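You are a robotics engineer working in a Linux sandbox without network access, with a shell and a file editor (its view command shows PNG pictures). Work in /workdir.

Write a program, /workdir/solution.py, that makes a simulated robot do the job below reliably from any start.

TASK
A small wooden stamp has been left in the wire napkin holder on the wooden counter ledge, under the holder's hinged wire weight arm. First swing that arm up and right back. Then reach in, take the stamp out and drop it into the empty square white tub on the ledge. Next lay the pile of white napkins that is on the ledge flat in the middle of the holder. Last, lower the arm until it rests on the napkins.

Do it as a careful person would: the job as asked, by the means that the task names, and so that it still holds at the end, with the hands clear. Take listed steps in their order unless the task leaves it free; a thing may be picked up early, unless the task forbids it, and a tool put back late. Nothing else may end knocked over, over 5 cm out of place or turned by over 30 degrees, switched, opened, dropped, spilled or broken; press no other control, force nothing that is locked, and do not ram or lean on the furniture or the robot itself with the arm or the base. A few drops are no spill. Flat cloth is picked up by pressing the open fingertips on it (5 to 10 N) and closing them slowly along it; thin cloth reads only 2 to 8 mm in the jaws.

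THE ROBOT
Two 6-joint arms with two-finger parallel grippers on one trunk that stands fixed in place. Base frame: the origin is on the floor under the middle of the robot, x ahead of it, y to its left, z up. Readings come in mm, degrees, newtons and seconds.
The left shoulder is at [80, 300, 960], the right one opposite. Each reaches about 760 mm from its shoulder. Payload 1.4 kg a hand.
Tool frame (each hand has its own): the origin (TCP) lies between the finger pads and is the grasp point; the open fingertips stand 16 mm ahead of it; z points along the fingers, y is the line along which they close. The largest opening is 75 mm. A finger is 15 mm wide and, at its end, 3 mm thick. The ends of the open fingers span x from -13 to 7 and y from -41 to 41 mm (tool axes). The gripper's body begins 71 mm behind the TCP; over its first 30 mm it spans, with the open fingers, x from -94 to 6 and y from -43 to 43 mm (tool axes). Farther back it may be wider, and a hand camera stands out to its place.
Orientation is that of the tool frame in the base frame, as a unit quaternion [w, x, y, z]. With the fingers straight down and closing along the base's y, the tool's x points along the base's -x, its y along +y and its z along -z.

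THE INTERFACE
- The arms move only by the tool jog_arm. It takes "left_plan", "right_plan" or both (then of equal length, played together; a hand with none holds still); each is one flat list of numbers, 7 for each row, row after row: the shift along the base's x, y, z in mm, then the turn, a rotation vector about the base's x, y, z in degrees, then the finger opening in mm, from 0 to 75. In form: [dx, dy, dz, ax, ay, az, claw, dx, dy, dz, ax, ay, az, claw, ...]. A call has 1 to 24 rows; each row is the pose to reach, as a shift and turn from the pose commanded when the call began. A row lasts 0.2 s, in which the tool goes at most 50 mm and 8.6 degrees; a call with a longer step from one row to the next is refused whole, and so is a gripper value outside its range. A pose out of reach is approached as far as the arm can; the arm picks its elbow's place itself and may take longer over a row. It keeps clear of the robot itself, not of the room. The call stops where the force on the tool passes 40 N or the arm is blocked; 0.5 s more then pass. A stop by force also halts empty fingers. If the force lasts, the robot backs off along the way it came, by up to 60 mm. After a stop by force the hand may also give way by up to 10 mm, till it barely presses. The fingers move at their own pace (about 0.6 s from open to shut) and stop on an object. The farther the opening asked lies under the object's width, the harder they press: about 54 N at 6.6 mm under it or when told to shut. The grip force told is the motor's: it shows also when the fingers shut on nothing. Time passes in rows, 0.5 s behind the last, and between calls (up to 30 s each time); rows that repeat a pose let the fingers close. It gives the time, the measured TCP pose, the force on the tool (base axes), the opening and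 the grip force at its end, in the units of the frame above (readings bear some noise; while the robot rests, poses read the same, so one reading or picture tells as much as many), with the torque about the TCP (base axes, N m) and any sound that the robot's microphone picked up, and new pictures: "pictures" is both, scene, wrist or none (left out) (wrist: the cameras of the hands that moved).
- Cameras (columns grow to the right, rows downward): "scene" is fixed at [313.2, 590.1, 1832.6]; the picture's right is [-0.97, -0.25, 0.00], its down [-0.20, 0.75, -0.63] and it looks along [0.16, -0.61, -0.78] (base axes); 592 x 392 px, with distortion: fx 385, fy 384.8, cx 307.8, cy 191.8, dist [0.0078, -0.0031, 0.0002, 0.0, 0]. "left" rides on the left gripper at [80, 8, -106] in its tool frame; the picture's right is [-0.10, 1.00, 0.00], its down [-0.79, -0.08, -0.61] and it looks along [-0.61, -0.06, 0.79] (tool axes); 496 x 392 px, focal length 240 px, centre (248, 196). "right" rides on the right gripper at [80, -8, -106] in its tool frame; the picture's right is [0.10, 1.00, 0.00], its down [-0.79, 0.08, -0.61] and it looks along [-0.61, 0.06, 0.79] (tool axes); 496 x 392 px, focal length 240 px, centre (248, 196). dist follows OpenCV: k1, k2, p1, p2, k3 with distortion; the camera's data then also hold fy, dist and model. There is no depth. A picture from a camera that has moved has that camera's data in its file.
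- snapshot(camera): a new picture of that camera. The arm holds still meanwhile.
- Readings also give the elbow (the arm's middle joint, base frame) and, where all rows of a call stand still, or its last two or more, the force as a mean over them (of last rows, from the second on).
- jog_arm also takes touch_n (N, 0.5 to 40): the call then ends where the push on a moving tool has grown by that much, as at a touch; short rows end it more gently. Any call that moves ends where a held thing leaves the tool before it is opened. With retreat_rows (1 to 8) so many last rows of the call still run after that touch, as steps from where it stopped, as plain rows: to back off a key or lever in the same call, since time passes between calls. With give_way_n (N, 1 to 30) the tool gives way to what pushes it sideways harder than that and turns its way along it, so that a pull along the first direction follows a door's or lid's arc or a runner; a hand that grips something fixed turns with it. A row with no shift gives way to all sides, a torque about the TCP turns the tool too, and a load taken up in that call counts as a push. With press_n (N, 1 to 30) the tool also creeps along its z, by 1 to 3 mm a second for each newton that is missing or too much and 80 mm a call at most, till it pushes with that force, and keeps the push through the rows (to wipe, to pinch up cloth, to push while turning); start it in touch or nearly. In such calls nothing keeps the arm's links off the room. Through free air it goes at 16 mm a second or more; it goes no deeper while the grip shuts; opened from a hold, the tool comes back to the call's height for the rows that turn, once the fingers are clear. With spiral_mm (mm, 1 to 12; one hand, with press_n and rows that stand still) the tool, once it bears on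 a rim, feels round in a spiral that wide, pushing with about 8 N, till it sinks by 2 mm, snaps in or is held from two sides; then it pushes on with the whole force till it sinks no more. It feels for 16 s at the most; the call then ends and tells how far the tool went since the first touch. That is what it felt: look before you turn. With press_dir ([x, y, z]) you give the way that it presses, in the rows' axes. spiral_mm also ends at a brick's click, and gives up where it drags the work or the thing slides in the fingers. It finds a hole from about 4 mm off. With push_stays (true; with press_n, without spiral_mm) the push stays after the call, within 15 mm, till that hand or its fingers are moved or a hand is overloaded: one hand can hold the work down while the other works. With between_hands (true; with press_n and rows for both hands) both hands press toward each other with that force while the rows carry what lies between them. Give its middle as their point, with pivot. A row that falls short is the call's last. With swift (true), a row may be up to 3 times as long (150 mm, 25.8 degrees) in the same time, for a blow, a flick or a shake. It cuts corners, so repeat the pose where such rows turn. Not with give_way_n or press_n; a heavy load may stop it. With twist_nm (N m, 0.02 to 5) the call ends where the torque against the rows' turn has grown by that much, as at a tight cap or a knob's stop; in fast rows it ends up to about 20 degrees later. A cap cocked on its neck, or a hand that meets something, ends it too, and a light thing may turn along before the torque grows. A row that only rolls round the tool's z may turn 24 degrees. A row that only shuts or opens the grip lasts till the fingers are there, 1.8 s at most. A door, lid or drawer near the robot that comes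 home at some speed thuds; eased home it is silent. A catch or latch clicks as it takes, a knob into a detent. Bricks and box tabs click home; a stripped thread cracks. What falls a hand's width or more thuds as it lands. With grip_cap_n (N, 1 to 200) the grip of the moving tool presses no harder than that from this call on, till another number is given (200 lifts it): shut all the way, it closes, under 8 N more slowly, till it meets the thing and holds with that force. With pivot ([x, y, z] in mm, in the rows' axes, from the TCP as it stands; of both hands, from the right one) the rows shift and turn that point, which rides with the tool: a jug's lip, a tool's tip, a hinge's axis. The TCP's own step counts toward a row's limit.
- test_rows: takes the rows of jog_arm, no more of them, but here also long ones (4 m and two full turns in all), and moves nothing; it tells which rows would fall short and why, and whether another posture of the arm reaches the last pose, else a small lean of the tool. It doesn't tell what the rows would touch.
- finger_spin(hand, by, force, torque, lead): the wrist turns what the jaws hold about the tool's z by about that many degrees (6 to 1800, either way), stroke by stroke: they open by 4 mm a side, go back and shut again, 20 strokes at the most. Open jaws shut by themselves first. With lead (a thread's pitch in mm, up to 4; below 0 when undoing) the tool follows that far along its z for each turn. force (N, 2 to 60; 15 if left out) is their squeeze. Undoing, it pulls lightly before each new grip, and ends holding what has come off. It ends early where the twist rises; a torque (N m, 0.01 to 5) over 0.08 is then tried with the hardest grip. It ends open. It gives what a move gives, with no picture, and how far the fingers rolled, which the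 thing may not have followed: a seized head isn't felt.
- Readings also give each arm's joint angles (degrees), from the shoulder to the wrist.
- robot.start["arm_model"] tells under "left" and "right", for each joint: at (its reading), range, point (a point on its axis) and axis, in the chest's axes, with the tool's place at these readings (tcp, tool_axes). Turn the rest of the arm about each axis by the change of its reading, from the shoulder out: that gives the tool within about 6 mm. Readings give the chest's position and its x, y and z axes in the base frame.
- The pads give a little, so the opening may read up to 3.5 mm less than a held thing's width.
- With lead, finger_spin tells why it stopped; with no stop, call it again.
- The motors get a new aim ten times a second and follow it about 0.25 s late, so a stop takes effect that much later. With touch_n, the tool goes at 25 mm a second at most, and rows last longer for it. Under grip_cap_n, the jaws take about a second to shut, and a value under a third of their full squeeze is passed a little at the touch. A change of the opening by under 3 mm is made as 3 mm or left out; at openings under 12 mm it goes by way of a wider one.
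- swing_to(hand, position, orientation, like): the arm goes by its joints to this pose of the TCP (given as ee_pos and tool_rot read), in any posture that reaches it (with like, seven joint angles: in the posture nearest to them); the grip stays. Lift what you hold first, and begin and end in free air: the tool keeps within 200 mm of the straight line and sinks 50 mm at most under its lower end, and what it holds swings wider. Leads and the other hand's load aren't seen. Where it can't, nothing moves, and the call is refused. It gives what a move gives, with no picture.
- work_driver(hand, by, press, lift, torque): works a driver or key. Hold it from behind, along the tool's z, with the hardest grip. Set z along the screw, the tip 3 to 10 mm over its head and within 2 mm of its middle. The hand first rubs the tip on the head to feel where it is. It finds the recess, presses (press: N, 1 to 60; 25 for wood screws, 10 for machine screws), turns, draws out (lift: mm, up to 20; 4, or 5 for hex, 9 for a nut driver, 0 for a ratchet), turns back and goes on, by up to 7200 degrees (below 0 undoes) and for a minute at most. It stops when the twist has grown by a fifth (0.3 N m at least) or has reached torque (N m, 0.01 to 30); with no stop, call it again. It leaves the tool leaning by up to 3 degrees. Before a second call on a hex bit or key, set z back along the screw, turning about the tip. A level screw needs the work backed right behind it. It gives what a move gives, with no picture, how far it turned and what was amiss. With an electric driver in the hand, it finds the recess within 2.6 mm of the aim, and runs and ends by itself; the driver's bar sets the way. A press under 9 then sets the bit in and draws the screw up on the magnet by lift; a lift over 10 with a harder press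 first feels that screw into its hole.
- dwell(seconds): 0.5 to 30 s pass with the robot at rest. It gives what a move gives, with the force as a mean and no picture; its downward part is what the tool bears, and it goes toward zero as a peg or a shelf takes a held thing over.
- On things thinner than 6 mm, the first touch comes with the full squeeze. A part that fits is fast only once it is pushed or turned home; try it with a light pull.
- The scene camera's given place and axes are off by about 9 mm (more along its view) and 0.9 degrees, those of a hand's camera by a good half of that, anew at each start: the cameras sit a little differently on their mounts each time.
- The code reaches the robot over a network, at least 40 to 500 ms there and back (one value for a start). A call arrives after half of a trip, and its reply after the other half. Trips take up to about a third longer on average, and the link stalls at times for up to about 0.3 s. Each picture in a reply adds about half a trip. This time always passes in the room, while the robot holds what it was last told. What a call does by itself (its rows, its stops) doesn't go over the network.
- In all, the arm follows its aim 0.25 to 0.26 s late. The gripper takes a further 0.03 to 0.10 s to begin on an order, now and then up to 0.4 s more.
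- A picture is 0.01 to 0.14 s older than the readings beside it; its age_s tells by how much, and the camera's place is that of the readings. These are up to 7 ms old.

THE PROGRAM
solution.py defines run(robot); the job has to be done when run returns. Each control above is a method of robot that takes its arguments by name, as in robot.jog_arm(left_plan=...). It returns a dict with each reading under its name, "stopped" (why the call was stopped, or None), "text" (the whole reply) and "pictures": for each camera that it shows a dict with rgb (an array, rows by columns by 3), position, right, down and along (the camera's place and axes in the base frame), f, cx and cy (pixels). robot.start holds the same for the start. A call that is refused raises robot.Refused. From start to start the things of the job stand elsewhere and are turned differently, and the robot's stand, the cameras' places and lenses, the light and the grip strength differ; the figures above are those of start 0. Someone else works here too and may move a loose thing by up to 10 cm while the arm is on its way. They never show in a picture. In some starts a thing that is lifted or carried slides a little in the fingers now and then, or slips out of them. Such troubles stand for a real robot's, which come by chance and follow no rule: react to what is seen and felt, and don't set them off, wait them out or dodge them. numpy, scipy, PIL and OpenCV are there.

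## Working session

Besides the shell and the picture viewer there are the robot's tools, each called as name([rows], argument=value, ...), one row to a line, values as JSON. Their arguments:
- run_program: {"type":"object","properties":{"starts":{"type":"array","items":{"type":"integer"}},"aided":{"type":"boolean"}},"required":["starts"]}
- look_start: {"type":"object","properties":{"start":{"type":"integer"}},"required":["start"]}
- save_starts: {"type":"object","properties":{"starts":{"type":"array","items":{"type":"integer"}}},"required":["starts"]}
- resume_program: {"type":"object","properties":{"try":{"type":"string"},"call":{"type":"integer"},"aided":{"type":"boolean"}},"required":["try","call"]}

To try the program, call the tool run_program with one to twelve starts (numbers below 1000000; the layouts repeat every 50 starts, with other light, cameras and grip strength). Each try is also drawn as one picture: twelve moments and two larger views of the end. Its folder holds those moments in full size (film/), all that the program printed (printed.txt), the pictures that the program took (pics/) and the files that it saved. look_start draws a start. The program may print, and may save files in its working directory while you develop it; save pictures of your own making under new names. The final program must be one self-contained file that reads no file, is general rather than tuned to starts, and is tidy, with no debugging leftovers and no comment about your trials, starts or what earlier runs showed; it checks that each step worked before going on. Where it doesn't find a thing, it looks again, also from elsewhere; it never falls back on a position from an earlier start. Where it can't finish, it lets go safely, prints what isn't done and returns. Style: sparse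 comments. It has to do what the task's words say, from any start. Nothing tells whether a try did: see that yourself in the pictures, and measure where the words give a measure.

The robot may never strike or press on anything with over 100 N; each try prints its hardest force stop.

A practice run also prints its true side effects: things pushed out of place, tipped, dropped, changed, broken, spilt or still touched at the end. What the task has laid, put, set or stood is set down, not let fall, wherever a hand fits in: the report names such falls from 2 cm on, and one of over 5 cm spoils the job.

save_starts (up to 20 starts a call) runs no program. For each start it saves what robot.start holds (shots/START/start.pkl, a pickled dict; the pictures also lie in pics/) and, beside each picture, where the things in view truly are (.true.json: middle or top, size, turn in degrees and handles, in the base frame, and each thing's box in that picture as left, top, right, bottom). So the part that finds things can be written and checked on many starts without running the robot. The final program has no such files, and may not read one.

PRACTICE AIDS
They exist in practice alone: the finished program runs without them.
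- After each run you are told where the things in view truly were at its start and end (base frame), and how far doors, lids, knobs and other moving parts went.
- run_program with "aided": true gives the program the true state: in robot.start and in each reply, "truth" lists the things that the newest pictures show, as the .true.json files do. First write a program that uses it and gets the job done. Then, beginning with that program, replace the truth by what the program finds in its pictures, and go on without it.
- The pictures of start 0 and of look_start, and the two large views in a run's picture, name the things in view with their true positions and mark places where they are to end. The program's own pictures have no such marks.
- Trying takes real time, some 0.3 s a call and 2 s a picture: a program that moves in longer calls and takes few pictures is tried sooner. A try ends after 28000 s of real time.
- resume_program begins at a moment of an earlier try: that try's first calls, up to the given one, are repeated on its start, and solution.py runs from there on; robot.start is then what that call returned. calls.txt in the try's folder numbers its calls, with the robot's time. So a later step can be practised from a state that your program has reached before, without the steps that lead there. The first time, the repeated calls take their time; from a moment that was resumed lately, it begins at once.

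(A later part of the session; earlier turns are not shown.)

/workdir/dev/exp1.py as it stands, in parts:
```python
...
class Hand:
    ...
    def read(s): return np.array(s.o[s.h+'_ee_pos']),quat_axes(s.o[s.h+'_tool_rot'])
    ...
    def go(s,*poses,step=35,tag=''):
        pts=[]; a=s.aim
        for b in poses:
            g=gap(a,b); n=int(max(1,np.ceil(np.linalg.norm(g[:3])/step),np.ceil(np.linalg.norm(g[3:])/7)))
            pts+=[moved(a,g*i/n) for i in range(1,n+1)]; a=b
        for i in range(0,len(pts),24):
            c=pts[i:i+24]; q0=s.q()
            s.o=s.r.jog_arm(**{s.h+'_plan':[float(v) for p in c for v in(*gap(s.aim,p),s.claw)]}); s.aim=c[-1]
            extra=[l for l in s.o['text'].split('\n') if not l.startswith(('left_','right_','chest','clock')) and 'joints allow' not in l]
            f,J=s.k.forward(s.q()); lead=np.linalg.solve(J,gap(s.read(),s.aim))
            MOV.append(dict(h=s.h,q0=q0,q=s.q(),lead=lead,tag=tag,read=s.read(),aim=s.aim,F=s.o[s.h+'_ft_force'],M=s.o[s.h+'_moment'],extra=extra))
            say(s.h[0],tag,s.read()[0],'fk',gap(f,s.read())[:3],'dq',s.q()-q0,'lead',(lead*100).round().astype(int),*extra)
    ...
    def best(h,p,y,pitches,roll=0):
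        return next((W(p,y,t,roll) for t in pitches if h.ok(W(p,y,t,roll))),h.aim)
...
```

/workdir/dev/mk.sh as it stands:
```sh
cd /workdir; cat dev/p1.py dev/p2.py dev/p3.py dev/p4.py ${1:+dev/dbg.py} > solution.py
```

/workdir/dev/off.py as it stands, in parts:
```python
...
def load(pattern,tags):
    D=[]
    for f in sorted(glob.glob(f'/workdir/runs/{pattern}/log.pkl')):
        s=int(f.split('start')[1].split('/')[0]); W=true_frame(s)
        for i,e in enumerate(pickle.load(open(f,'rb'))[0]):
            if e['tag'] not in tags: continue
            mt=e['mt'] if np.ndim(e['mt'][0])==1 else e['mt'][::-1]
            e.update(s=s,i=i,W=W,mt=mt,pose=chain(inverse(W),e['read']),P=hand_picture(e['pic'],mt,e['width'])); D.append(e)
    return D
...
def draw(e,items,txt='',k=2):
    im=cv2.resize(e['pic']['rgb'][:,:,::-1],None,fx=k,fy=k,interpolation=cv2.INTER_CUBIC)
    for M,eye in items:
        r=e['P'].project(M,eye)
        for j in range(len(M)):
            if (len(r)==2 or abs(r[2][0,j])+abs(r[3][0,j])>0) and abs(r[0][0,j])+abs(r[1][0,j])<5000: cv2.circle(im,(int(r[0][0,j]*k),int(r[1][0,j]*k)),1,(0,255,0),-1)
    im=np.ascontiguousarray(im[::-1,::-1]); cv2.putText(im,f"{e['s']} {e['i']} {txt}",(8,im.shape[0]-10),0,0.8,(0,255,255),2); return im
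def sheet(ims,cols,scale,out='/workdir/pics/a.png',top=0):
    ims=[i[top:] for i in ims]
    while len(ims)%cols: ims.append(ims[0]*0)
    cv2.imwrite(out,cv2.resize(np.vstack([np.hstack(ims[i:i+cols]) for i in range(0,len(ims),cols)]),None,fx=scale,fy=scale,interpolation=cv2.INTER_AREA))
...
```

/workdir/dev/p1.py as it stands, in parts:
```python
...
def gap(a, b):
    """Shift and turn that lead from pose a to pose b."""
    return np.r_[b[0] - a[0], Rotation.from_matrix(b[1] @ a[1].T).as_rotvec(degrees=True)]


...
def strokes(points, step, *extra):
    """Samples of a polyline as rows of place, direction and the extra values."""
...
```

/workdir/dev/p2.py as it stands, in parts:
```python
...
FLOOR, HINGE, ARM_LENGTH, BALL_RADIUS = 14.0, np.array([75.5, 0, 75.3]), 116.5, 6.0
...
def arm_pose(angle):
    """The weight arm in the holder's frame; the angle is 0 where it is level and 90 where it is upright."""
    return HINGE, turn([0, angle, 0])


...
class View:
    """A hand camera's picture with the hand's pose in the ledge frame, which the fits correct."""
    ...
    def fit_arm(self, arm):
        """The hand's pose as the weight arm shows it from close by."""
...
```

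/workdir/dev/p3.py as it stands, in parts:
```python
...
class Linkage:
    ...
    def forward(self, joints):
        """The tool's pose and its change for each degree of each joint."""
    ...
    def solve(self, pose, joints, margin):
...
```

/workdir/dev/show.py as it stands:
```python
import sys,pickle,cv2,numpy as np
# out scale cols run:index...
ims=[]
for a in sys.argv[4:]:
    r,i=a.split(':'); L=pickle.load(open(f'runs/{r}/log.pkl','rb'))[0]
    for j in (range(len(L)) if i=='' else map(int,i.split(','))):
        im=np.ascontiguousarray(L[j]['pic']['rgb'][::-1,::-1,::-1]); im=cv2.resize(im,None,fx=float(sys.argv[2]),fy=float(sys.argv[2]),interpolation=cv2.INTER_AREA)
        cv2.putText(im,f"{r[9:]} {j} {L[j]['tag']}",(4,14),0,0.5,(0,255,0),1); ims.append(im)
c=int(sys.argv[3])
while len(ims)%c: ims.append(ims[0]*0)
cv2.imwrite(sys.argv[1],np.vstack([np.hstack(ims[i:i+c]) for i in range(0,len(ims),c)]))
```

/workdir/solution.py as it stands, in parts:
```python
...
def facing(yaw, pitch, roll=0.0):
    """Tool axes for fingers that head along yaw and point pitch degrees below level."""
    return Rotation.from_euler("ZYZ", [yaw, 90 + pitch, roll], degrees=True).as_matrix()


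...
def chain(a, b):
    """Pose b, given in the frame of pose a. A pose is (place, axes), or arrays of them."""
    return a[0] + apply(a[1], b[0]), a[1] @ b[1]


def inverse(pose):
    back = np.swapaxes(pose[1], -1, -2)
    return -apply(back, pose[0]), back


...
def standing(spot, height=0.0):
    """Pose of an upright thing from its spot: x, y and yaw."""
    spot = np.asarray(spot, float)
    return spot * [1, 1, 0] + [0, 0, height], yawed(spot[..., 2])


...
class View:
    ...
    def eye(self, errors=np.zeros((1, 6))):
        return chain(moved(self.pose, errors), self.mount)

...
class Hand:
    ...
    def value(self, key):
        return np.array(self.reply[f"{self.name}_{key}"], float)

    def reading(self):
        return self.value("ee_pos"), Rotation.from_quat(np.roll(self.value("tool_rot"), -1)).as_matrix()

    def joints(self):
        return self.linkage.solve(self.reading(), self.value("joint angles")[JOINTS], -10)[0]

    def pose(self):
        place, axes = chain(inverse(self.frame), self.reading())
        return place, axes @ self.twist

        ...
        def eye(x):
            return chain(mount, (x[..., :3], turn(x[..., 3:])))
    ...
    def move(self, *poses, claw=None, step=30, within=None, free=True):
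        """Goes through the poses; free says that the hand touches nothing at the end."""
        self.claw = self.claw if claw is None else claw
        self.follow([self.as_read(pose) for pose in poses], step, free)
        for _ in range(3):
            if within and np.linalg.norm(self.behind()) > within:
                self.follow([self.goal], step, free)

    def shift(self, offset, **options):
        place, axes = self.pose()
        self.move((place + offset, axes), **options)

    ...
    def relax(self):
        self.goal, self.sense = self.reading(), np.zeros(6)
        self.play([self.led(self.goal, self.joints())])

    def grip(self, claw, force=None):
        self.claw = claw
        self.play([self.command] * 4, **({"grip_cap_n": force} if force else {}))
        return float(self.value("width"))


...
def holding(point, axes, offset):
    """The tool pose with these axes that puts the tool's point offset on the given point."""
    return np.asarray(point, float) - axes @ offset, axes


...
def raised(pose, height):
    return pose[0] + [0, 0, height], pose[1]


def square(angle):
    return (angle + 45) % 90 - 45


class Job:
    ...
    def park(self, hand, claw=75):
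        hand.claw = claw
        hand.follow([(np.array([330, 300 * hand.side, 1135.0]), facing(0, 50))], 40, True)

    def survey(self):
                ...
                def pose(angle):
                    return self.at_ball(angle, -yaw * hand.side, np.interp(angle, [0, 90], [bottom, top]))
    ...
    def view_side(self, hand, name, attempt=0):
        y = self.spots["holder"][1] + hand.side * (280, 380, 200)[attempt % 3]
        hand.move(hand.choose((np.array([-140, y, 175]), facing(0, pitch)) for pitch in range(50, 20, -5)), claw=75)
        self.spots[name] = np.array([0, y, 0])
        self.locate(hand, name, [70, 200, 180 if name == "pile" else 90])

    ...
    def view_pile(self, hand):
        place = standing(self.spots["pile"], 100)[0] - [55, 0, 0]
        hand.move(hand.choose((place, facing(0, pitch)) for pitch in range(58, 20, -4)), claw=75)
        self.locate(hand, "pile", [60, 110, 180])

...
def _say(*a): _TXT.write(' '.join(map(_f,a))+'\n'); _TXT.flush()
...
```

```bash
cd /workdir && cut -c1-150 $(ls -d runs/* | tail -1)/log.txt
```

```text
FRAME (552 -1.0 948) 0.15
      TRUE arm 7.4 holder (0.0 0.0 46) y-0 t0 stamp (-2.0 -10.0 48) y-0 t0 tub (2.3 -255 50) y127 t0 pile (-9.2 296 8.0) y66 t0
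L survey:3 (391 181 1134) p48 lag (-0.9 -0.7 1.1) w75.0
R survey:3 (390 -180 1133) p48 lag (-0.5 0.4 2.1) w75.0
   look 0 l survey:8
   fit holder (2.2 -5.3 -0.4) err (1.3 3.9 12.1 -0.6 -0.4 1.7) q 0.69
   look 1 r survey:8
   fit holder (1.5 -8.6 -1.1) err (-1.3 -8.4 3.3 -4.8 3.3 -0.7) q 0.70
   yaw 0.41
L raise_arm:2/park:2 (-230 306 193) p49 lag (2.2 -1.2 -0.9) w75.0
R raise_arm:3/view_holder:3 (-114 -51 138) p48 lag (-0.4 -0.5 -2.6) w75.0
   look 2 r raise_arm:3/view_holder:4/locate:2
   fit holder (0.0 -7.1 -0.2) err (10.2 -7.6 -11.6 -0.8 -1.5 2.1) q 0.82
R raise_arm:6 (-85 -7.1 115) p34 lag (2.6 0.4 1.0) w60.1
   look 3 r raise_arm:7/locate:2
   fit holder (2.0 -6.2 1.0) err (4.0 1.2 0.4 -2.3 -0.8 1.0) q 0.96
   angle 7.00 0.24
R raise_arm:9 (-61 -6.6 102) p33 lag (-2.5 -0.7 2.5) w45.1
   look 4 r raise_arm:10/locate:2
   fit holder (6.3 -12.0 -0.9) err (2.9 -1.5 -1.0 0.1 -0.0 -1.8) q 1.03
   angle 30.00 0.26
   fit_arm (0.5 -1.7 -4.8 0.1 0.5 -0.1) q 0.40
R raise_arm:13 (-44 -11.8 96) p33 lag (2.2 0.6 -1.9) w29.9
R raise_arm:13 (-41 -10.9 92) p33 lag (-0.7 -0.3 1.7) w29.9
R raise_arm:13 (-43 -10.1 96) p33 lag (1.0 -1.1 -2.2) w29.9
R raise_arm:13 (-42 -10.3 94) p33 lag (-0.3 -0.9 -0.2) w29.9
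R raise_arm:14/pinch_ball:1 (-42 -10.7 91) p33 lag (0.0 -0.5 2.8) w11.7
   look 5 r raise_arm:15
   fit_arm (-0.3 8.5 0.9 -0.2 -0.3 -0.6) q 0.27
      TRUE arm 88.6 holder (2.0 1.0 46) y-0 t0 stamp (-1.0 -10.0 48) y-0 t0
R raise_arm:16 (68 -15.7 197) p10 lag (0.6 2.7 -4.8) w11.7
      TRUE arm 90.9
R raise_arm:17 (72 -15.9 197) p10 lag (0.3 2.9 -5.2) w11.7
      TRUE arm 91.8
R raise_arm:17 (75 -16.4 197) p9 lag (1.1 3.3 -5.1) w11.7
      TRUE arm 92.7
R raise_arm:17 (76 -16.6 197) p10 lag (2.4 3.5 -5.1) w11.7
      TRUE stamp (-1.0 -9.0 48) y-0 t0
R raise_arm:17 (77 -16.5 196) p10 lag (4.6 3.3 -4.7) w11.7
   look 6 r raise_arm:18
      TRUE stamp (-1.0 -10.0 48) y-0 t0
R raise_arm:19/let_go:1 (77 -16.7 198) p10 lag (0.4 0.2 -1.6) w11.7
      TRUE stamp (-1.0 -9.0 48) y-0 t0
R raise_arm:19/let_go:2 (76 -15.4 197) p10 lag (1.0 -1.0 -1.2) w39.6
R raise_arm:19/let_go:3 (47 -14.8 199) p11 lag (-0.8 0.1 4.0) w39.6
   look 7 r raise_arm:20
R raise_arm:21 (-24 -11.7 211) p10 lag (0.0 0.3 -1.1) w39.6
R raise_arm:22/view_holder:3 (-109 -53 138) p47 lag (-0.8 -2.1 -3.1) w74.8
   look 8 r raise_arm:22/view_holder:4/locate:2
   fit holder (0.9 -12.9 0.0) err (-9.1 -6.9 1.1 2.2 1.1 0.4) q 0.84
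   angle 7.00 0.21
R bin_stamp:2/view_side:2 (-141 -295 174) p50 lag (1.0 2.4 0.9) w74.8
   look 9 r bin_stamp:2/view_side:4/locate:2
   fit tub (-1.2 -282 36) err (-2.3 2.9 5.1 0.9 1.4 -1.4) q 0.86
R bin_stamp:3/view_holder:3 (-114 -54 133) p48 lag (-0.1 -3.5 1.6) w74.8
   look 10 r bin_stamp:3/view_holder:4/locate:2
   fit holder (1.7 -15.7 0.0) err (4.5 -6.2 -4.7 -0.7 -1.2 1.3) q 0.86
   find stamp (-0.5 -9.1 0.1) q 0.92
R bin_stamp:12 (-41 -35 90) p35 lag (0.6 2.3 1.9) w74.8
   look 11 r bin_stamp:13/locate:2
   fit holder (3.2 -15.3 2.0) err (4.5 1.0 -2.7 -0.6 0.2 2.0) q 0.98
   find stamp (-1.6 -9.8 0.8) q 0.96
R bin_stamp:16 (-0.1 -24 67) p34 lag (0.3 -1.5 -3.0) w65.8
R bin_stamp:16 (-1.0 -25 65) p35 lag (1.2 -0.8 -1.1) w65.8
      TRUE stamp (-1.0 -7.0 49) y-0 t4
R bin_stamp:17 (-0.7 -25 65) p35 lag (0.9 -0.3 -1.0) w29.9
   look 12 r bin_stamp:19
      TRUE stamp (3.0 -8.0 70) y3 t11
R bin_stamp:20 (1.5 -26 93) p35 lag (-1.3 0.9 0.9) w30.1
   look 13 r bin_stamp:21
      TRUE stamp (-47 -260 147) y-9 t10
R bin_stamp:22 (-39 -283 166) p46 lag (0.6 0.7 6.2) w29.9
   look 14 r bin_stamp:24/locate:2
   fit tub (2.4 -278 -53) err (5.7 2.7 -2.2 1.7 1.3 -2.0) q 0.63
      TRUE stamp (-8.7 -258 153) y-6 t11
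R bin_stamp:25 (2.6 -278 170) p44 lag (-2.4 -0.1 -4.5) w29.9
   look 15 r bin_stamp:24/locate:2
   fit tub (-2.1 -278 -53) err (-5.0 1.6 -2.2 -0.1 -1.1 -0.4) q 0.48
      TRUE stamp (-12.7 -258 152) y-6 t11
R bin_stamp:25 (-5.2 -277 166) p45 lag (1.0 -0.8 -0.3) w29.9
      TRUE stamp (-8.7 -261 55) y-6 t15 tub (1.3 -254 50) y126 t0
R bin_stamp:27 (-1.8 -278 69) p45 lag (-2.4 0.2 -2.6) w29.5
   look 16 r bin_stamp:28
      TRUE stamp (-13.7 -266 38) y-3 t0 tub (-3.7 -252 50) y124 t0
R bin_stamp:29 (-0.7 -278 71) p44 lag (-3.5 0.2 -4.7) w48.4
R bin_stamp:30 (-5.0 -278 158) p45 lag (0.8 0.0 -0.5) w48.4
R bin_stamp:31 (-32 -259 176) p55 lag (0.1 0.8 -1.2) w75.0
   look 17 r bin_stamp:32/locate:2
   fit tub (-7.0 -275 -57) err (-2.4 2.4 -1.8 2.0 5.1 0.8) q 0.99
R bin_stamp:33/park:2 (-219 -319 159) p53 lag (0.2 0.2 4.2) w75.0
L lay_pile:2/view_side:2 (-139 262 174) p50 lag (-1.2 2.7 0.8) w75.0
   look 18 l lay_pile:2/view_side:4/locate:2
   fit pile (-10.9 291 66) err (3.1 -2.9 3.1 -1.0 1.3 -0.3) q 0.92
L lay_pile:5/view_pile:2 (-66 289 99) p58 lag (0.3 2.0 1.3) w75.0
   look 19 l lay_pile:5/view_pile:3/locate:2
   fit pile (-10.4 291 66) err (-0.8 -2.7 -4.7 0.3 -0.4 -0.1) q 0.95
L lay_pile:11/drag:12 (-7.4 294 64) p60 lag (-1.0 -2.1 -2.1) w60.1
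   look 20 l lay_pile:11/drag:13/locate:2
   fit pile (-6.1 294 66) err (5.9 1.2 -1.9 1.5 -0.1 1.1) q 0.84
L lay_pile:11/drag:16 (-5.7 294 41) p61 lag (1.5 0.6 3.0) w60.1
L lay_pile:11/drag:16 (-1.7 295 48) p59 lag (-2.5 -0.1 -4.0) w60.1
L lay_pile:11/drag:16 (-5.2 295 45) p60 lag (1.0 -0.3 -1.6) w60.1
      TRUE pile (-6.2 296 8.0) y66 t0
L lay_pile:11/drag:17 (-2.1 296 31) p58 lag (-2.1 -0.8 -14.8) w60.1
      TRUE pile (-26 258 8.0) y76 t0
L lay_pile:11/drag:18 (-23 252 31) p55 lag (-15.9 -6.4 -14.9) w60.1
      TRUE pile (-37 253 8.0) y77 t0
L lay_pile:11/drag:19 (-39 245 58) p60 lag (1.0 0.7 3.3) w60.1
L lay_pile:5/view_pile:2 (-61 293 101) p58 lag (-0.6 1.0 -0.9) w75.0
   look 21 l lay_pile:5/view_pile:3/locate:2
   fit pile (-39 254 78) err (-4.7 4.9 -3.3 -1.8 -1.7 -1.5) q 1.02
L lay_pile:11/drag:12 (-40 255 60) p60 lag (2.8 -0.4 1.3) w60.1
   look 22 l lay_pile:11/drag:13/locate:2
   fit pile (-39 258 79) err (-0.0 5.8 1.1 -0.0 -0.4 0.2) q 0.87
L lay_pile:11/drag:16 (-36 259 45) p60 lag (-1.7 -0.1 -1.7) w60.1
      TRUE pile (-36 253 8.0) y77 t0
L lay_pile:11/drag:17 (-35 259 30) p58 lag (-2.4 0.1 -13.3) w60.1
      TRUE pile (-37 252 8.0) y78 t0
L lay_pile:11/drag:18 (-44 256 30) p56 lag (-13.5 -1.7 -13.2) w60.1
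      TRUE pile (-44 251 8.0) y77 t0
L lay_pile:11/drag:19 (-57 254 59) p60 lag (-0.7 0.3 2.1) w60.1
L lay_pile:5/view_pile:2 (-95 258 102) p58 lag (0.6 0.6 -1.5) w75.0
   look 23 l lay_pile:5/view_pile:3/locate:2
   fit pile (-45 260 77) err (-0.5 2.9 1.5 0.2 1.6 0.0) q 0.95
L lay_pile:11/drag:12 (-40 261 63) p60 lag (-3.4 -0.8 -1.4) w60.1
   look 24 l lay_pile:11/drag:13/locate:2
   fit pile (-46 266 78) err (1.0 5.2 -1.4 -0.5 -1.3 -0.9) q 0.82
L lay_pile:11/drag:16 (-46 266 41) p60 lag (1.9 0.9 2.6) w60.1
L lay_pile:11/drag:16 (-45 268 43) p60 lag (1.0 -1.6 0.5) w60.1
      TRUE pile (-41 251 8.0) y77 t0
L lay_pile:11/drag:17 (-41 268 30) p58 lag (-2.9 -1.3 -13.5) w60.1
L lay_pile:11/drag:18 (-49 265 30) p57 lag (-8.3 -3.7 -13.4) w60.1
      TRUE pile (-41 250 8.0) y77 t0
L lay_pile:11/drag:19 (-57 262 62) p60 lag (-0.3 -0.7 -0.7) w60.1
L lay_pile:5/view_pile:2 (-101 268 100) p58 lag (0.4 -1.4 -0.2) w75.0
   look 25 l lay_pile:5/view_pile:3/locate:2
   fit pile (-42 268 77) err (-0.5 2.4 3.1 0.3 1.2 0.7) q 0.93
L lay_pile:11/drag:12 (-40 269 61) p60 lag (0.0 0.1 0.3) w60.1
   look 26 l lay_pile:11/drag:13/locate:2
   fit pile (-43 273 78) err (0.4 5.1 -2.6 -0.5 -1.2 -0.9) q 0.86
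L lay_pile:11/drag:16 (-40 272 42) p60 lag (-0.5 0.7 1.9) w60.1
      TRUE pile (-39 250 8.0) y77 t0
L lay_pile:11/drag:17 (-38 272 31) p58 lag (-2.2 0.7 -14.3) w60.1
      TRUE pile (-38 250 8.0) y77 t0
L lay_pile:11/drag:18 (-46 271 31) p57 lag (-11.2 -1.5 -14.2) w60.1
      TRUE pile (-43 249 8.0) y77 t0
L lay_pile:11/drag:19 (-58 269 64) p60 lag (0.6 0.5 -2.6) w60.1
L lay_pile:5/view_pile:2 (-98 273 101) p58 lag (0.0 -0.8 -1.1) w75.0
   look 27 l lay_pile:5/view_pile:3/locate:2
   fit pile (-44 271 76) err (-0.3 0.1 2.8 0.5 1.3 1.2) q 0.95
L lay_pile:11/drag:12 (-42 274 59) p60 lag (0.1 -2.0 2.5) w60.1
   look 28 l lay_pile:11/drag:13/locate:2
   fit pile (-45 264 77) err (-0.8 -6.8 -2.6 -0.6 -1.5 -0.8) q 0.85
L lay_pile:11/drag:16 (-44 263 42) p60 lag (0.9 1.4 1.0) w60.1
      TRUE pile (-42 249 8.0) y77 t0
L lay_pile:11/drag:17 (-40 264 31) p58 lag (-2.7 0.9 -14.5) w60.1
      TRUE pile (-43 250 8.0) y77 t0
L lay_pile:11/drag:18 (-44 268 31) p56 lag (-13.4 3.6 -14.2) w60.1
      TRUE pile (-49 252 8.0) y77 t0
L lay_pile:11/drag:19 (-57 273 62) p60 lag (-0.5 -0.8 -0.3) w60.1
FAILED the napkins would not slide to the ledge's edge
```

```bash
cd /workdir && cat > dev/c12.py <<'E'
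from off import *
exec(open('dev/p3.py').read())
np.set_printoptions(precision=3)
for f in sorted(glob.glob('runs/010_*/log.pkl'))[:8]:
    s=int(f[14:-8]); st=pickle.load(open(f'shots/{s}/start.pkl','rb')); k=Linkage(st['arm_model']['left'],np.array(st['chest position']))
    S=[m for m in pickle.load(open(f,'rb'))[1] if m['tag']=='s']
    T=[];Q=[]
    off=np.mean([gap(m['read'],m['aim']) for m in S],0)
    for m in S:
        J=k.forward(m['q'])[1]; T.append(np.degrees(J[:3]).T@m['F']/1000+J[3:].T@m['M']); Q.append(np.linalg.solve(J,gap(m['read'],m['aim'])-off))
    T=np.array(T);Q=np.array(Q)
    print(s,np.array([-np.polyfit(Q[:,j],T[:,j],1)[0] for j in range(6)]),np.array([np.corrcoef(Q[:,j],T[:,j])[0,1] for j in range(6)]).round(2),np.percentile(np.abs(T-T.mean(0)),75,axis=0).round(2))
E
python dev/c12.py; python dev/show.py pics/a.png 0.85 4 011_start2:0,3,4,5,6,7,8,13,15,16,17,22
```

```text
1 [ 0.914 -0.722  2.535 -2.28  -0.285  0.31 ] [-0.71  0.61 -0.95  0.85  0.53 -0.79] [0.3  0.82 1.65 1.2  0.1  0.08]
10 [ 1.13  -1.133  2.67  -2.54  -0.063  0.249] [-0.49  0.76 -0.76  0.78  0.13 -0.8 ] [0.27 1.13 2.33 1.85 0.11 0.08]
12 [ 1.298 -0.981  2.72  -2.29  -0.224  0.214] [-0.6   0.77 -0.97  0.7   0.46 -0.54] [0.34 0.77 1.84 1.33 0.13 0.11]
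2 [-0.074 -0.761  3.469 -1.879 -0.073  0.088] [ 0.06  0.5  -0.79  0.58  0.25 -0.47] [0.17 0.94 1.94 1.39 0.07 0.06]
21 [ 1.206 -1.356  3.446 -2.573 -0.329  0.233] [-0.51  0.68 -0.71  0.66  0.43 -0.76] [0.43 0.98 2.05 1.56 0.15 0.07]
3 [ 0.894 -0.845  1.937 -1.663 -0.176  0.241] [-0.53  0.61 -0.82  0.69  0.74 -0.75] [0.16 0.61 1.53 1.1  0.06 0.11]
4 [ 0.942 -1.236  2.809 -3.345 -0.067  0.147] [-0.42  0.76 -0.75  0.81  0.16 -0.47] [0.39 1.58 3.05 2.75 0.14 0.06]
40 [ 1.268 -0.807  2.748 -1.169 -0.531  0.257] [-0.87  0.61 -0.87  0.33  0.7  -0.82] [0.5  0.81 1.82 1.36 0.22 0.11]
```

View /workdir/pics/a.png

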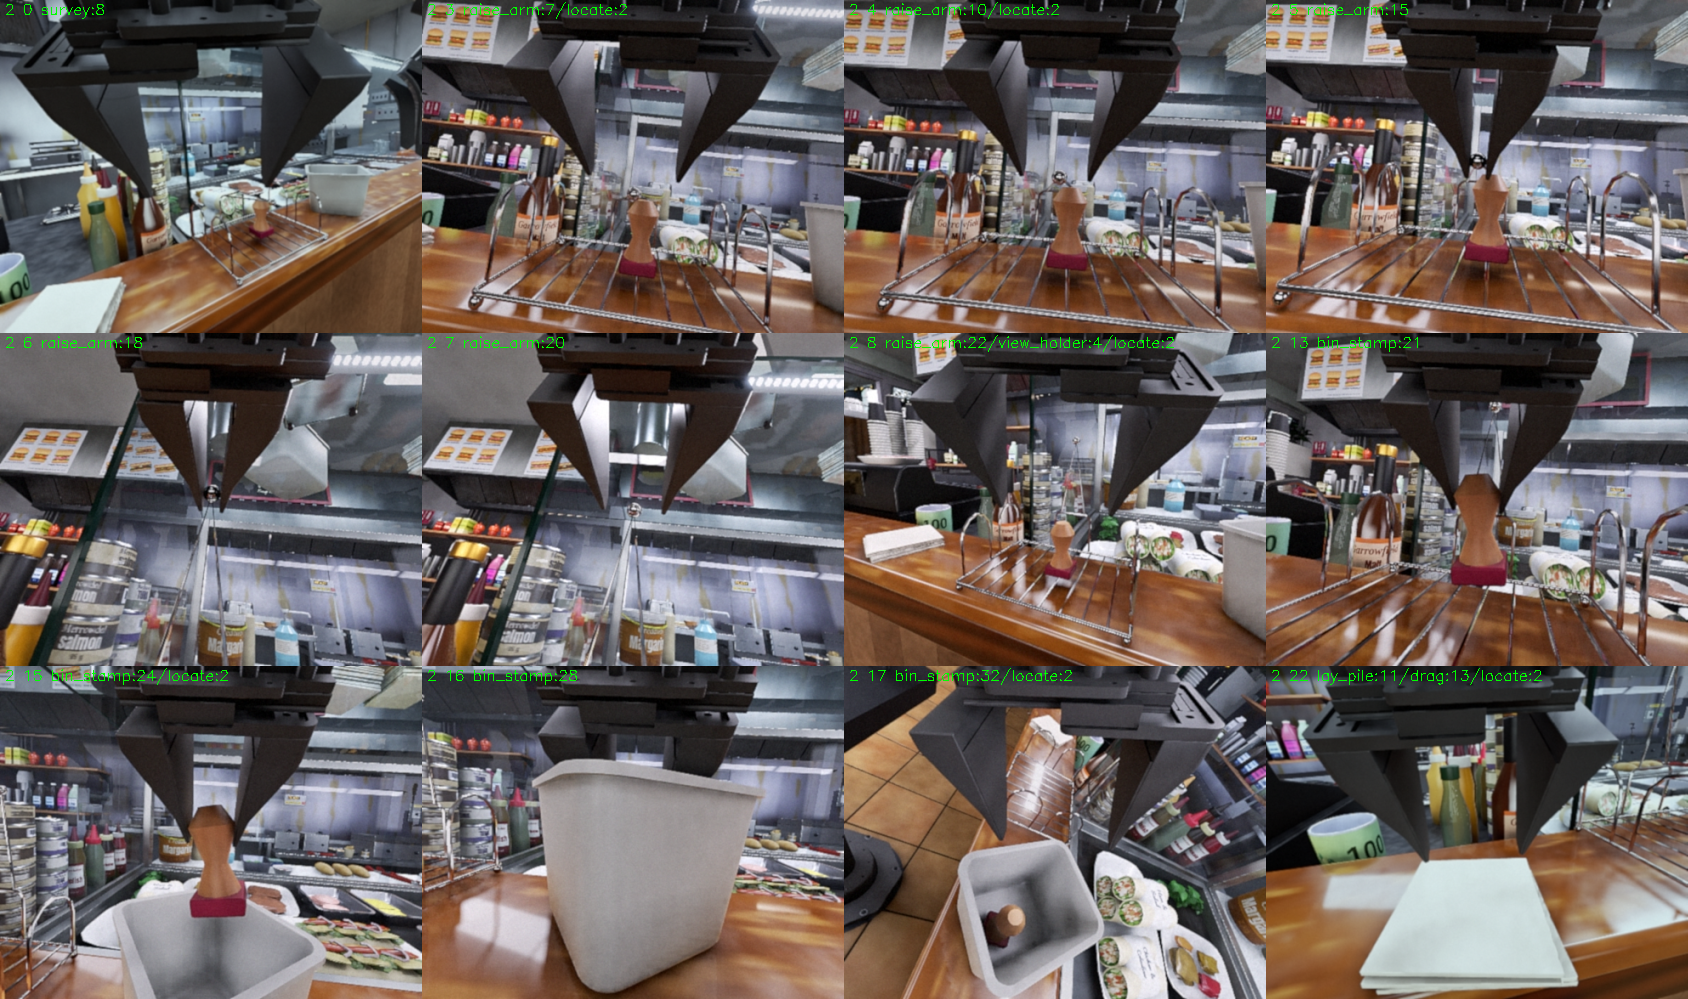

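```bash
cd /workdir && cat > dev/x1.py <<'E'

def _run(robot):
    job=Job(robot); job.survey(); h=job.left; job.park(job.right)
    job.view_side(h,'pile'); job.view_pile(h)
    def rep():
        J=h.linkage.forward(h.joints())[1]; _say('        F',h.value('ft_force'),'M',h.value('moment')*10,'lead',np.linalg.solve(J,gap(h.reading(),h.command)),'tip',chain(h.pose(),(np.array([5,0,15.]),np.eye(3)))[0])
    s=job.spots['pile']; t=np.array([s[0],s[1]+80,s[2]-square(s[2])])
    touch=holding(standing(s,16)[0]+[10,0,0],facing(square(s[2])/2,60),[5,0,15]); g=chain(inverse(standing(s)),touch)
    P=lambda sp,z:raised(chain(standing(sp),g),z)
    h.move(P(s,20),claw=70); rep()
    for z in(5,-10,-25,-40): h.move(P(s,z),step=6,free=False); rep()
    for sp in np.linspace(s,t,5)[1:]: h.move(P(sp,-40),step=6,free=False); rep()
    for d in(10,20,30,40,50): h.move(P(t-[d,0,0],-40),step=6,free=False); rep()
    h.relax(); rep(); h.shift([0,0,30],step=8); rep()
    for d in(3,3,-3,-3,1.5,-1.5,6,-6):
        h.sag0=h.sag.copy(); h.shift([0,0,d],step=5,free=True); h.sag=h.sag0; rep(); h.grip(70)
E
sh dev/mk.sh d; cat dev/x1.py >> solution.py
```

```text
(no output)
```

run_program(starts=[2], aided=true)

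```text
start 2: the program ran to its end; ended at 60 s after 41 calls; force stops 0; side effects: none; picture: runs/012_start2/film.png
truly, at the start (base frame, mm): napkin weight arm middle [559.0, -1.0, 1032.0], turned to 32.1 degrees (shut 0.0, open 130.0); loyalty stamp middle [550.0, -11.0, 996.0], turned 0.0 degrees; plastic tub middle [555.0, -256.0, 998.0], turned 127.0 degrees; napkin pile middle [542.0, 295.0, 956.0], turned 66.0 degrees; wire napkin holder middle [552.0, -1.0, 994.0], turned 0.0 degrees; tip tin middle [688.0, 404.0, 916.0], turned -50.0 degrees; vinegar bottle middle [684.0, 166.0, 981.0], turned -55.0 degrees; oil bottle middle [719.0, 253.0, 946.0], turned 0.0 degrees
truly, at the end (base frame, mm): napkin weight arm middle [559.0, -1.0, 1032.0], turned to 32.1 degrees (shut 0.0, open 130.0); loyalty stamp middle [550.0, -11.0, 996.0], turned 0.0 degrees; plastic tub middle [555.0, -256.0, 998.0], turned 127.0 degrees; napkin pile middle [529.0, 374.0, 956.0], turned 81.0 degrees; wire napkin holder middle [552.0, -1.0, 994.0], turned 0.0 degrees; tip tin middle [688.0, 404.0, 916.0], turned -50.0 degrees; oil bottle middle [719.0, 253.0, 946.0], turned 0.0 degrees; vinegar bottle middle [684.0, 166.0, 981.0], turned -55.0 degrees; sauce bottle middle [800.0, 230.0, 971.0], turned -50.0 degrees; wrapped slice middle [733.0, 576.0, 1104.0], turned 0.0 degrees; salmon tin middle [764.0, 135.0, 990.0], turned -31.0 degrees; salmon tin middle [764.0, 135.0, 1029.0], turned -57.0 degrees; salmon tin middle [764.0, 135.0, 951.0], turned -22.0 degrees; salmon tin middle [764.0, 135.0, 912.0], turned -24.0 degrees; salmon tin middle [765.0, 135.0, 1068.0], turned -89.0 degrees; wrapped slice middle [733.0, 615.0, 1104.0], turned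 -1.0 degrees
truly, parts that move: napkin weight arm turns from 0 (shut) to 130 (open) degrees: 32.1 at the start, 32.1 to 32.1 on the way, 32.1 at the end
```

```bash
cd /workdir && cut -c1-150 $(ls -d runs/* | tail -1)/log.txt | tail -n +16
```

```text
   fit pile (-10.4 298 66) err (0.5 -0.4 -2.7 0.3 -0.1 0.1) q 0.93
L  (-4.2 300 51) p60 lag (0.7 -1.4 0.3) w70.0
        F (-7.3 -0.1 -2.4) M (0.1 -0.3 0.4) lead (-0.1 0.6 -0.2 0.0 -0.4 -0.4) tip (-1.1 299 36)
L  (-2.6 299 36) p60 lag (-0.9 -0.4 0.2) w70.0
        F (1.3 -0.2 1.7) M (0.3 0.6 0.5) lead (0.0 -0.8 1.0 -0.9 -0.3 -0.3) tip (0.5 298 21)
      TRUE pile (-8.2 295 8.0) y66 t0
L  (-1.4 298 35) p58 lag (-2.1 1.0 -13.7) w70.0
        F (5.6 0.3 5.8) M (-0.7 1.4 0.2) lead (-0.0 0.5 1.5 -1.0 0.1 -0.3) tip (2.2 297 19.8)
      TRUE pile (-1.2 293 8.0) y66 t0
L  (5.0 297 33) p55 lag (-8.5 1.9 -27) w70.0
        F (4.8 -0.5 11.1) M (-1.8 1.4 -0.2) lead (0.1 1.6 1.9 0.5 0.9 -0.3) tip (9.3 296 18.1)
      TRUE pile (8.8 291 7.0) y65 t0
L  (14.1 294 31) p52 lag (-17.6 4.4 -40) w70.0
        F (0.7 0.2 11.9) M (-2.9 1.2 -1.4) lead (0.0 3.0 2.7 2.3 1.4 -0.7) tip (19.2 293 16.5)
      TRUE pile (10.8 300 8.0) y67 t0
L  (15.9 306 32) p52 lag (-19.4 12.9 -41) w70.0
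        F (-4.2 -1.9 5.9) M (-0.1 0.5 -1.2) lead (-0.9 2.1 2.4 2.9 2.5 -0.1) tip (21 306 17.4)
      TRUE pile (16.9 321 8.0) y73 t0
L  (21 329 32) p51 lag (-25 11.2 -41) w70.0
        F (-3.2 -2.6 7.4) M (0.3 0.4 -0.9) lead (-0.9 2.8 1.5 4.2 2.0 0.0) tip (27 329 17.2)
      TRUE pile (18.9 339 8.0) y76 t0
L  (24 348 32) p51 lag (-28 12.7 -41) w69.7
        F (-3.0 -4.2 6.3) M (1.8 -0.1 -0.5) lead (-1.2 2.3 2.1 5.1 2.3 0.4) tip (30 348 17.3)
      TRUE pile (18.0 361 8.0) y80 t0
L  (24 370 32) p51 lag (-28 11.3 -41) w69.7
        F (-2.4 -4.2 5.9) M (1.8 0.4 -1.0) lead (-1.2 2.3 2.0 5.1 1.9 0.5) tip (30 371 17.5)
      TRUE pile (14.0 366 8.0) y80 t0
L  (20 375 33) p49 lag (-35 6.6 -41) w70.0
        F (4.4 -1.7 6.6) M (1.1 -0.8 -0.5) lead (-1.0 1.1 2.4 6.6 1.1 0.2) tip (26 376 18.0)
      TRUE pile (7.0 370 8.0) y80 t0
L  (13.0 378 32) p49 lag (-37 3.1 -41) w70.0
        F (4.9 -1.0 6.2) M (1.7 -1.0 -1.0) lead (-0.7 0.6 2.8 7.1 0.8 0.3) tip (19.1 379 17.7)
      TRUE pile (-3.0 372 8.0) y81 t0
L  (2.8 380 32) p49 lag (-37 1.2 -41) w70.0
        F (5.9 -0.3 6.1) M (1.1 -1.2 -0.6) lead (-0.6 0.8 2.4 7.4 0.7 0.5) tip (8.9 381 17.5)
      TRUE pile (-11.0 374 8.0) y81 t0
L  (-6.0 382 32) p49 lag (-38 -0.4 -41) w70.0
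        F (6.6 -0.3 7.6) M (1.2 -1.1 -0.3) lead (-0.5 0.6 2.6 7.5 0.5 0.4) tip (0.1 383 17.6)
      TRUE pile (-22 375 8.0) y81 t0
L  (-16.1 383 32) p49 lag (-38 -1.7 -41) w70.0
        F (5.5 -0.1 5.7) M (1.2 -1.6 -0.1) lead (-0.4 0.6 2.6 7.5 0.4 0.2) tip (-10.0 384 17.5)
L  (-14.2 382 34) p48 lag (-1.9 1.1 -2.2) w70.0
        F (-3.7 -0.7 -1.5) M (0.2 -0.4 0.3) lead (-0.0 0.1 0.3 -0.0 0.1 -0.0) tip (-8.0 383 19.7)
L  (-13.5 380 64) p48 lag (-0.7 1.7 0.5) w70.0
        F (-0.3 0.5 -2.2) M (0.4 -0.4 0.1) lead (-0.0 -0.8 -0.1 -0.1 -0.5 -0.2) tip (-7.3 381 49)
L  (-13.1 379 65) p48 lag (-0.4 1.4 1.6) w70.0
        F (-1.1 0.4 -2.3) M (0.5 -0.7 -0.1) lead (0.1 -0.5 -0.6 0.4 -0.4 -0.0) tip (-6.8 380 51)
L  (-13.1 379 65) p48 lag (-0.4 1.4 1.6) w70.0
L  (-12.8 377 66) p48 lag (-0.3 1.7 2.0) w70.0
        F (-1.0 0.9 -2.8) M (0.3 -0.5 -0.1) lead (-0.0 -0.4 -0.5 0.4 -0.6 -0.1) tip (-6.5 378 52)
L  (-12.8 377 66) p48 lag (-0.3 1.7 2.0) w70.0
L  (-13.5 376 60) p48 lag (0.7 1.4 3.5) w70.0
        F (3.1 1.2 0.4) M (0.0 0.3 0.3) lead (0.2 -0.3 -0.1 -0.1 -0.1 -0.2) tip (-7.2 377 45)
L  (-13.5 376 60) p48 lag (0.7 1.4 3.5) w70.0
L  (-13.7 373 54) p48 lag (0.2 2.4 2.2) w70.0
        F (3.7 1.0 2.0) M (0.3 0.5 -0.2) lead (-0.0 -0.6 0.7 -0.9 -0.4 -0.2) tip (-7.5 374 40)
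L  (-13.7 373 54) p48 lag (0.2 2.4 2.2) w70.0
L  (-13.8 372 55) p48 lag (0.2 1.5 1.3) w70.0
        F (1.0 -0.3 -1.6) M (0.4 -0.2 -0.1) lead (0.1 -0.5 -0.5 0.2 -0.3 -0.1) tip (-7.6 373 40)
L  (-13.8 372 55) p48 lag (0.2 1.5 1.3) w70.0
L  (-13.2 370 51) p48 lag (-0.6 1.7 2.1) w70.0
        F (3.9 0.9 1.3) M (0.3 0.2 0.2) lead (0.1 -0.5 0.4 -0.3 -0.2 -0.0) tip (-7.0 371 37)
L  (-13.2 370 51) p48 lag (-0.6 1.7 2.1) w70.0
L  (-13.6 370 57) p48 lag (0.4 0.2 0.5) w70.0
        F (-0.8 0.0 -2.1) M (0.2 -0.3 0.1) lead (0.2 -0.7 -0.1 -0.1 -0.3 -0.1) tip (-7.4 371 42)
L  (-13.6 370 57) p48 lag (0.4 0.2 0.5) w70.0
L  (-14.6 369 46) p48 lag (1.0 1.0 4.6) w70.0
        F (3.7 1.1 1.2) M (0.0 1.0 0.7) lead (0.2 -0.2 -0.4 0.2 -0.3 -0.0) tip (-8.4 370 31)
L  (-14.6 369 46) p48 lag (1.0 1.0 4.6) w70.0
```

```bash
cd /workdir && python - <<'E'
s=open('dev/off.py').read()
s=s.replace("if e['tag'] not in tags: continue","if not(tags(e['tag'],i) if callable(tags) else e['tag'] in tags): continue")
open('dev/off.py','w').write(s)
E
cat > dev/c13.py <<'E'
from off import *
import off
ims=[]
for e in load('011_*',lambda t,i:i in(6,7)):
    V=View(e['P'],e['belief'],e['mt']); A=chain(standing(e['spots']['holder']),arm_pose(92.7)); best=None
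    for w in(11,13,15,17,19,21):
      for w2 in (0.8,1.5):
        off.ARM_WIRES=np.vstack([strokes([(-8,w*side,0),(8-ARM_LENGTH,w2*side,0)],4,1.0) for side in(1,-1)])
        p,q=V.fit_arm(A); print(e['i'],w,w2,gap(V.pose,p),round(q,2))
        if best is None or q>best[0]: best=q,p,off.ARM_WIRES
    ims.append(draw(e,[(best[2][:,:3],chain(inverse(A),chain(best[1],e['mt'])))],k=3)[450:,500:1000])
sheet(ims,2,1)
E
python dev/c13.py
```

```text
6 11 0.8 [-0.1 -0.5  3.7 -1.5 -0.3 -0. ] 0.35
6 11 1.5 [-0.3 -0.5  3.7 -1.1 -0.1  0.1] 0.35
6 13 0.8 [-0.1 -0.5  3.8 -1.  -0.   0.1] 0.36
6 13 1.5 [-0.2 -0.4  3.8 -0.8  0.1  0. ] 0.34
6 15 0.8 [-0.4 -0.5  3.7 -0.3  0.1  0.1] 0.36
6 15 1.5 [-0.3 -0.5  3.7 -0.1  0.2  0.1] 0.33
6 17 0.8 [ 2.4  4.  -4.4  0.6 -0.3 -0.1] 0.36
6 17 1.5 [ 2.3  3.9 -4.3  0.4 -0.3 -0.1] 0.37
6 19 0.8 [ 0.9  3.8 -5.6 -0.1 -0.5  0. ] 0.41
6 19 1.5 [ 0.8  3.2 -5.5  0.2 -0.3  0.1] 0.43
6 21 0.8 [ 0.1  3.8 -5.4 -0.8  0.4  0.1] 0.36
6 21 1.5 [-0.8  2.6 -2.7  0.3  0.4  0.1] 0.37
7 11 0.8 [ 1.1 -1.9 -8.9 -1.3  0.5  0.1] 0.42
7 11 1.5 [ 1.  -2.  -8.8 -1.3  0.6  0.1] 0.4
7 13 0.8 [  2.5   2.  -11.2   2.6   0.6  -0. ] 0.43
7 13 1.5 [  2.2   2.  -11.1   2.4   0.7  -0.1] 0.43
7 15 0.8 [  0.4   1.  -13.3   0.8   0.1  -0. ] 0.44
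7 15 1.5 [ 5.1  2.1 -9.8  0.2  0.1 -0.1] 0.44
7 17 0.8 [  4.2   2.  -10.    0.5   0.5  -0. ] 0.5
7 17 1.5 [  4.    1.9 -10.2   0.    0.2  -0. ] 0.52
7 19 0.8 [-0.7  0.8 -8.4  0.7  0.3  0. ] 0.56
7 19 1.5 [-0.4  0.8 -8.1  0.7  0.5  0.1] 0.57
7 21 0.8 [-0.5  0.9 -7.9  0.8  0.6  0. ] 0.54
7 21 1.5 [-0.3  0.8 -7.6  0.8  0.8  0.1] 0.52
```

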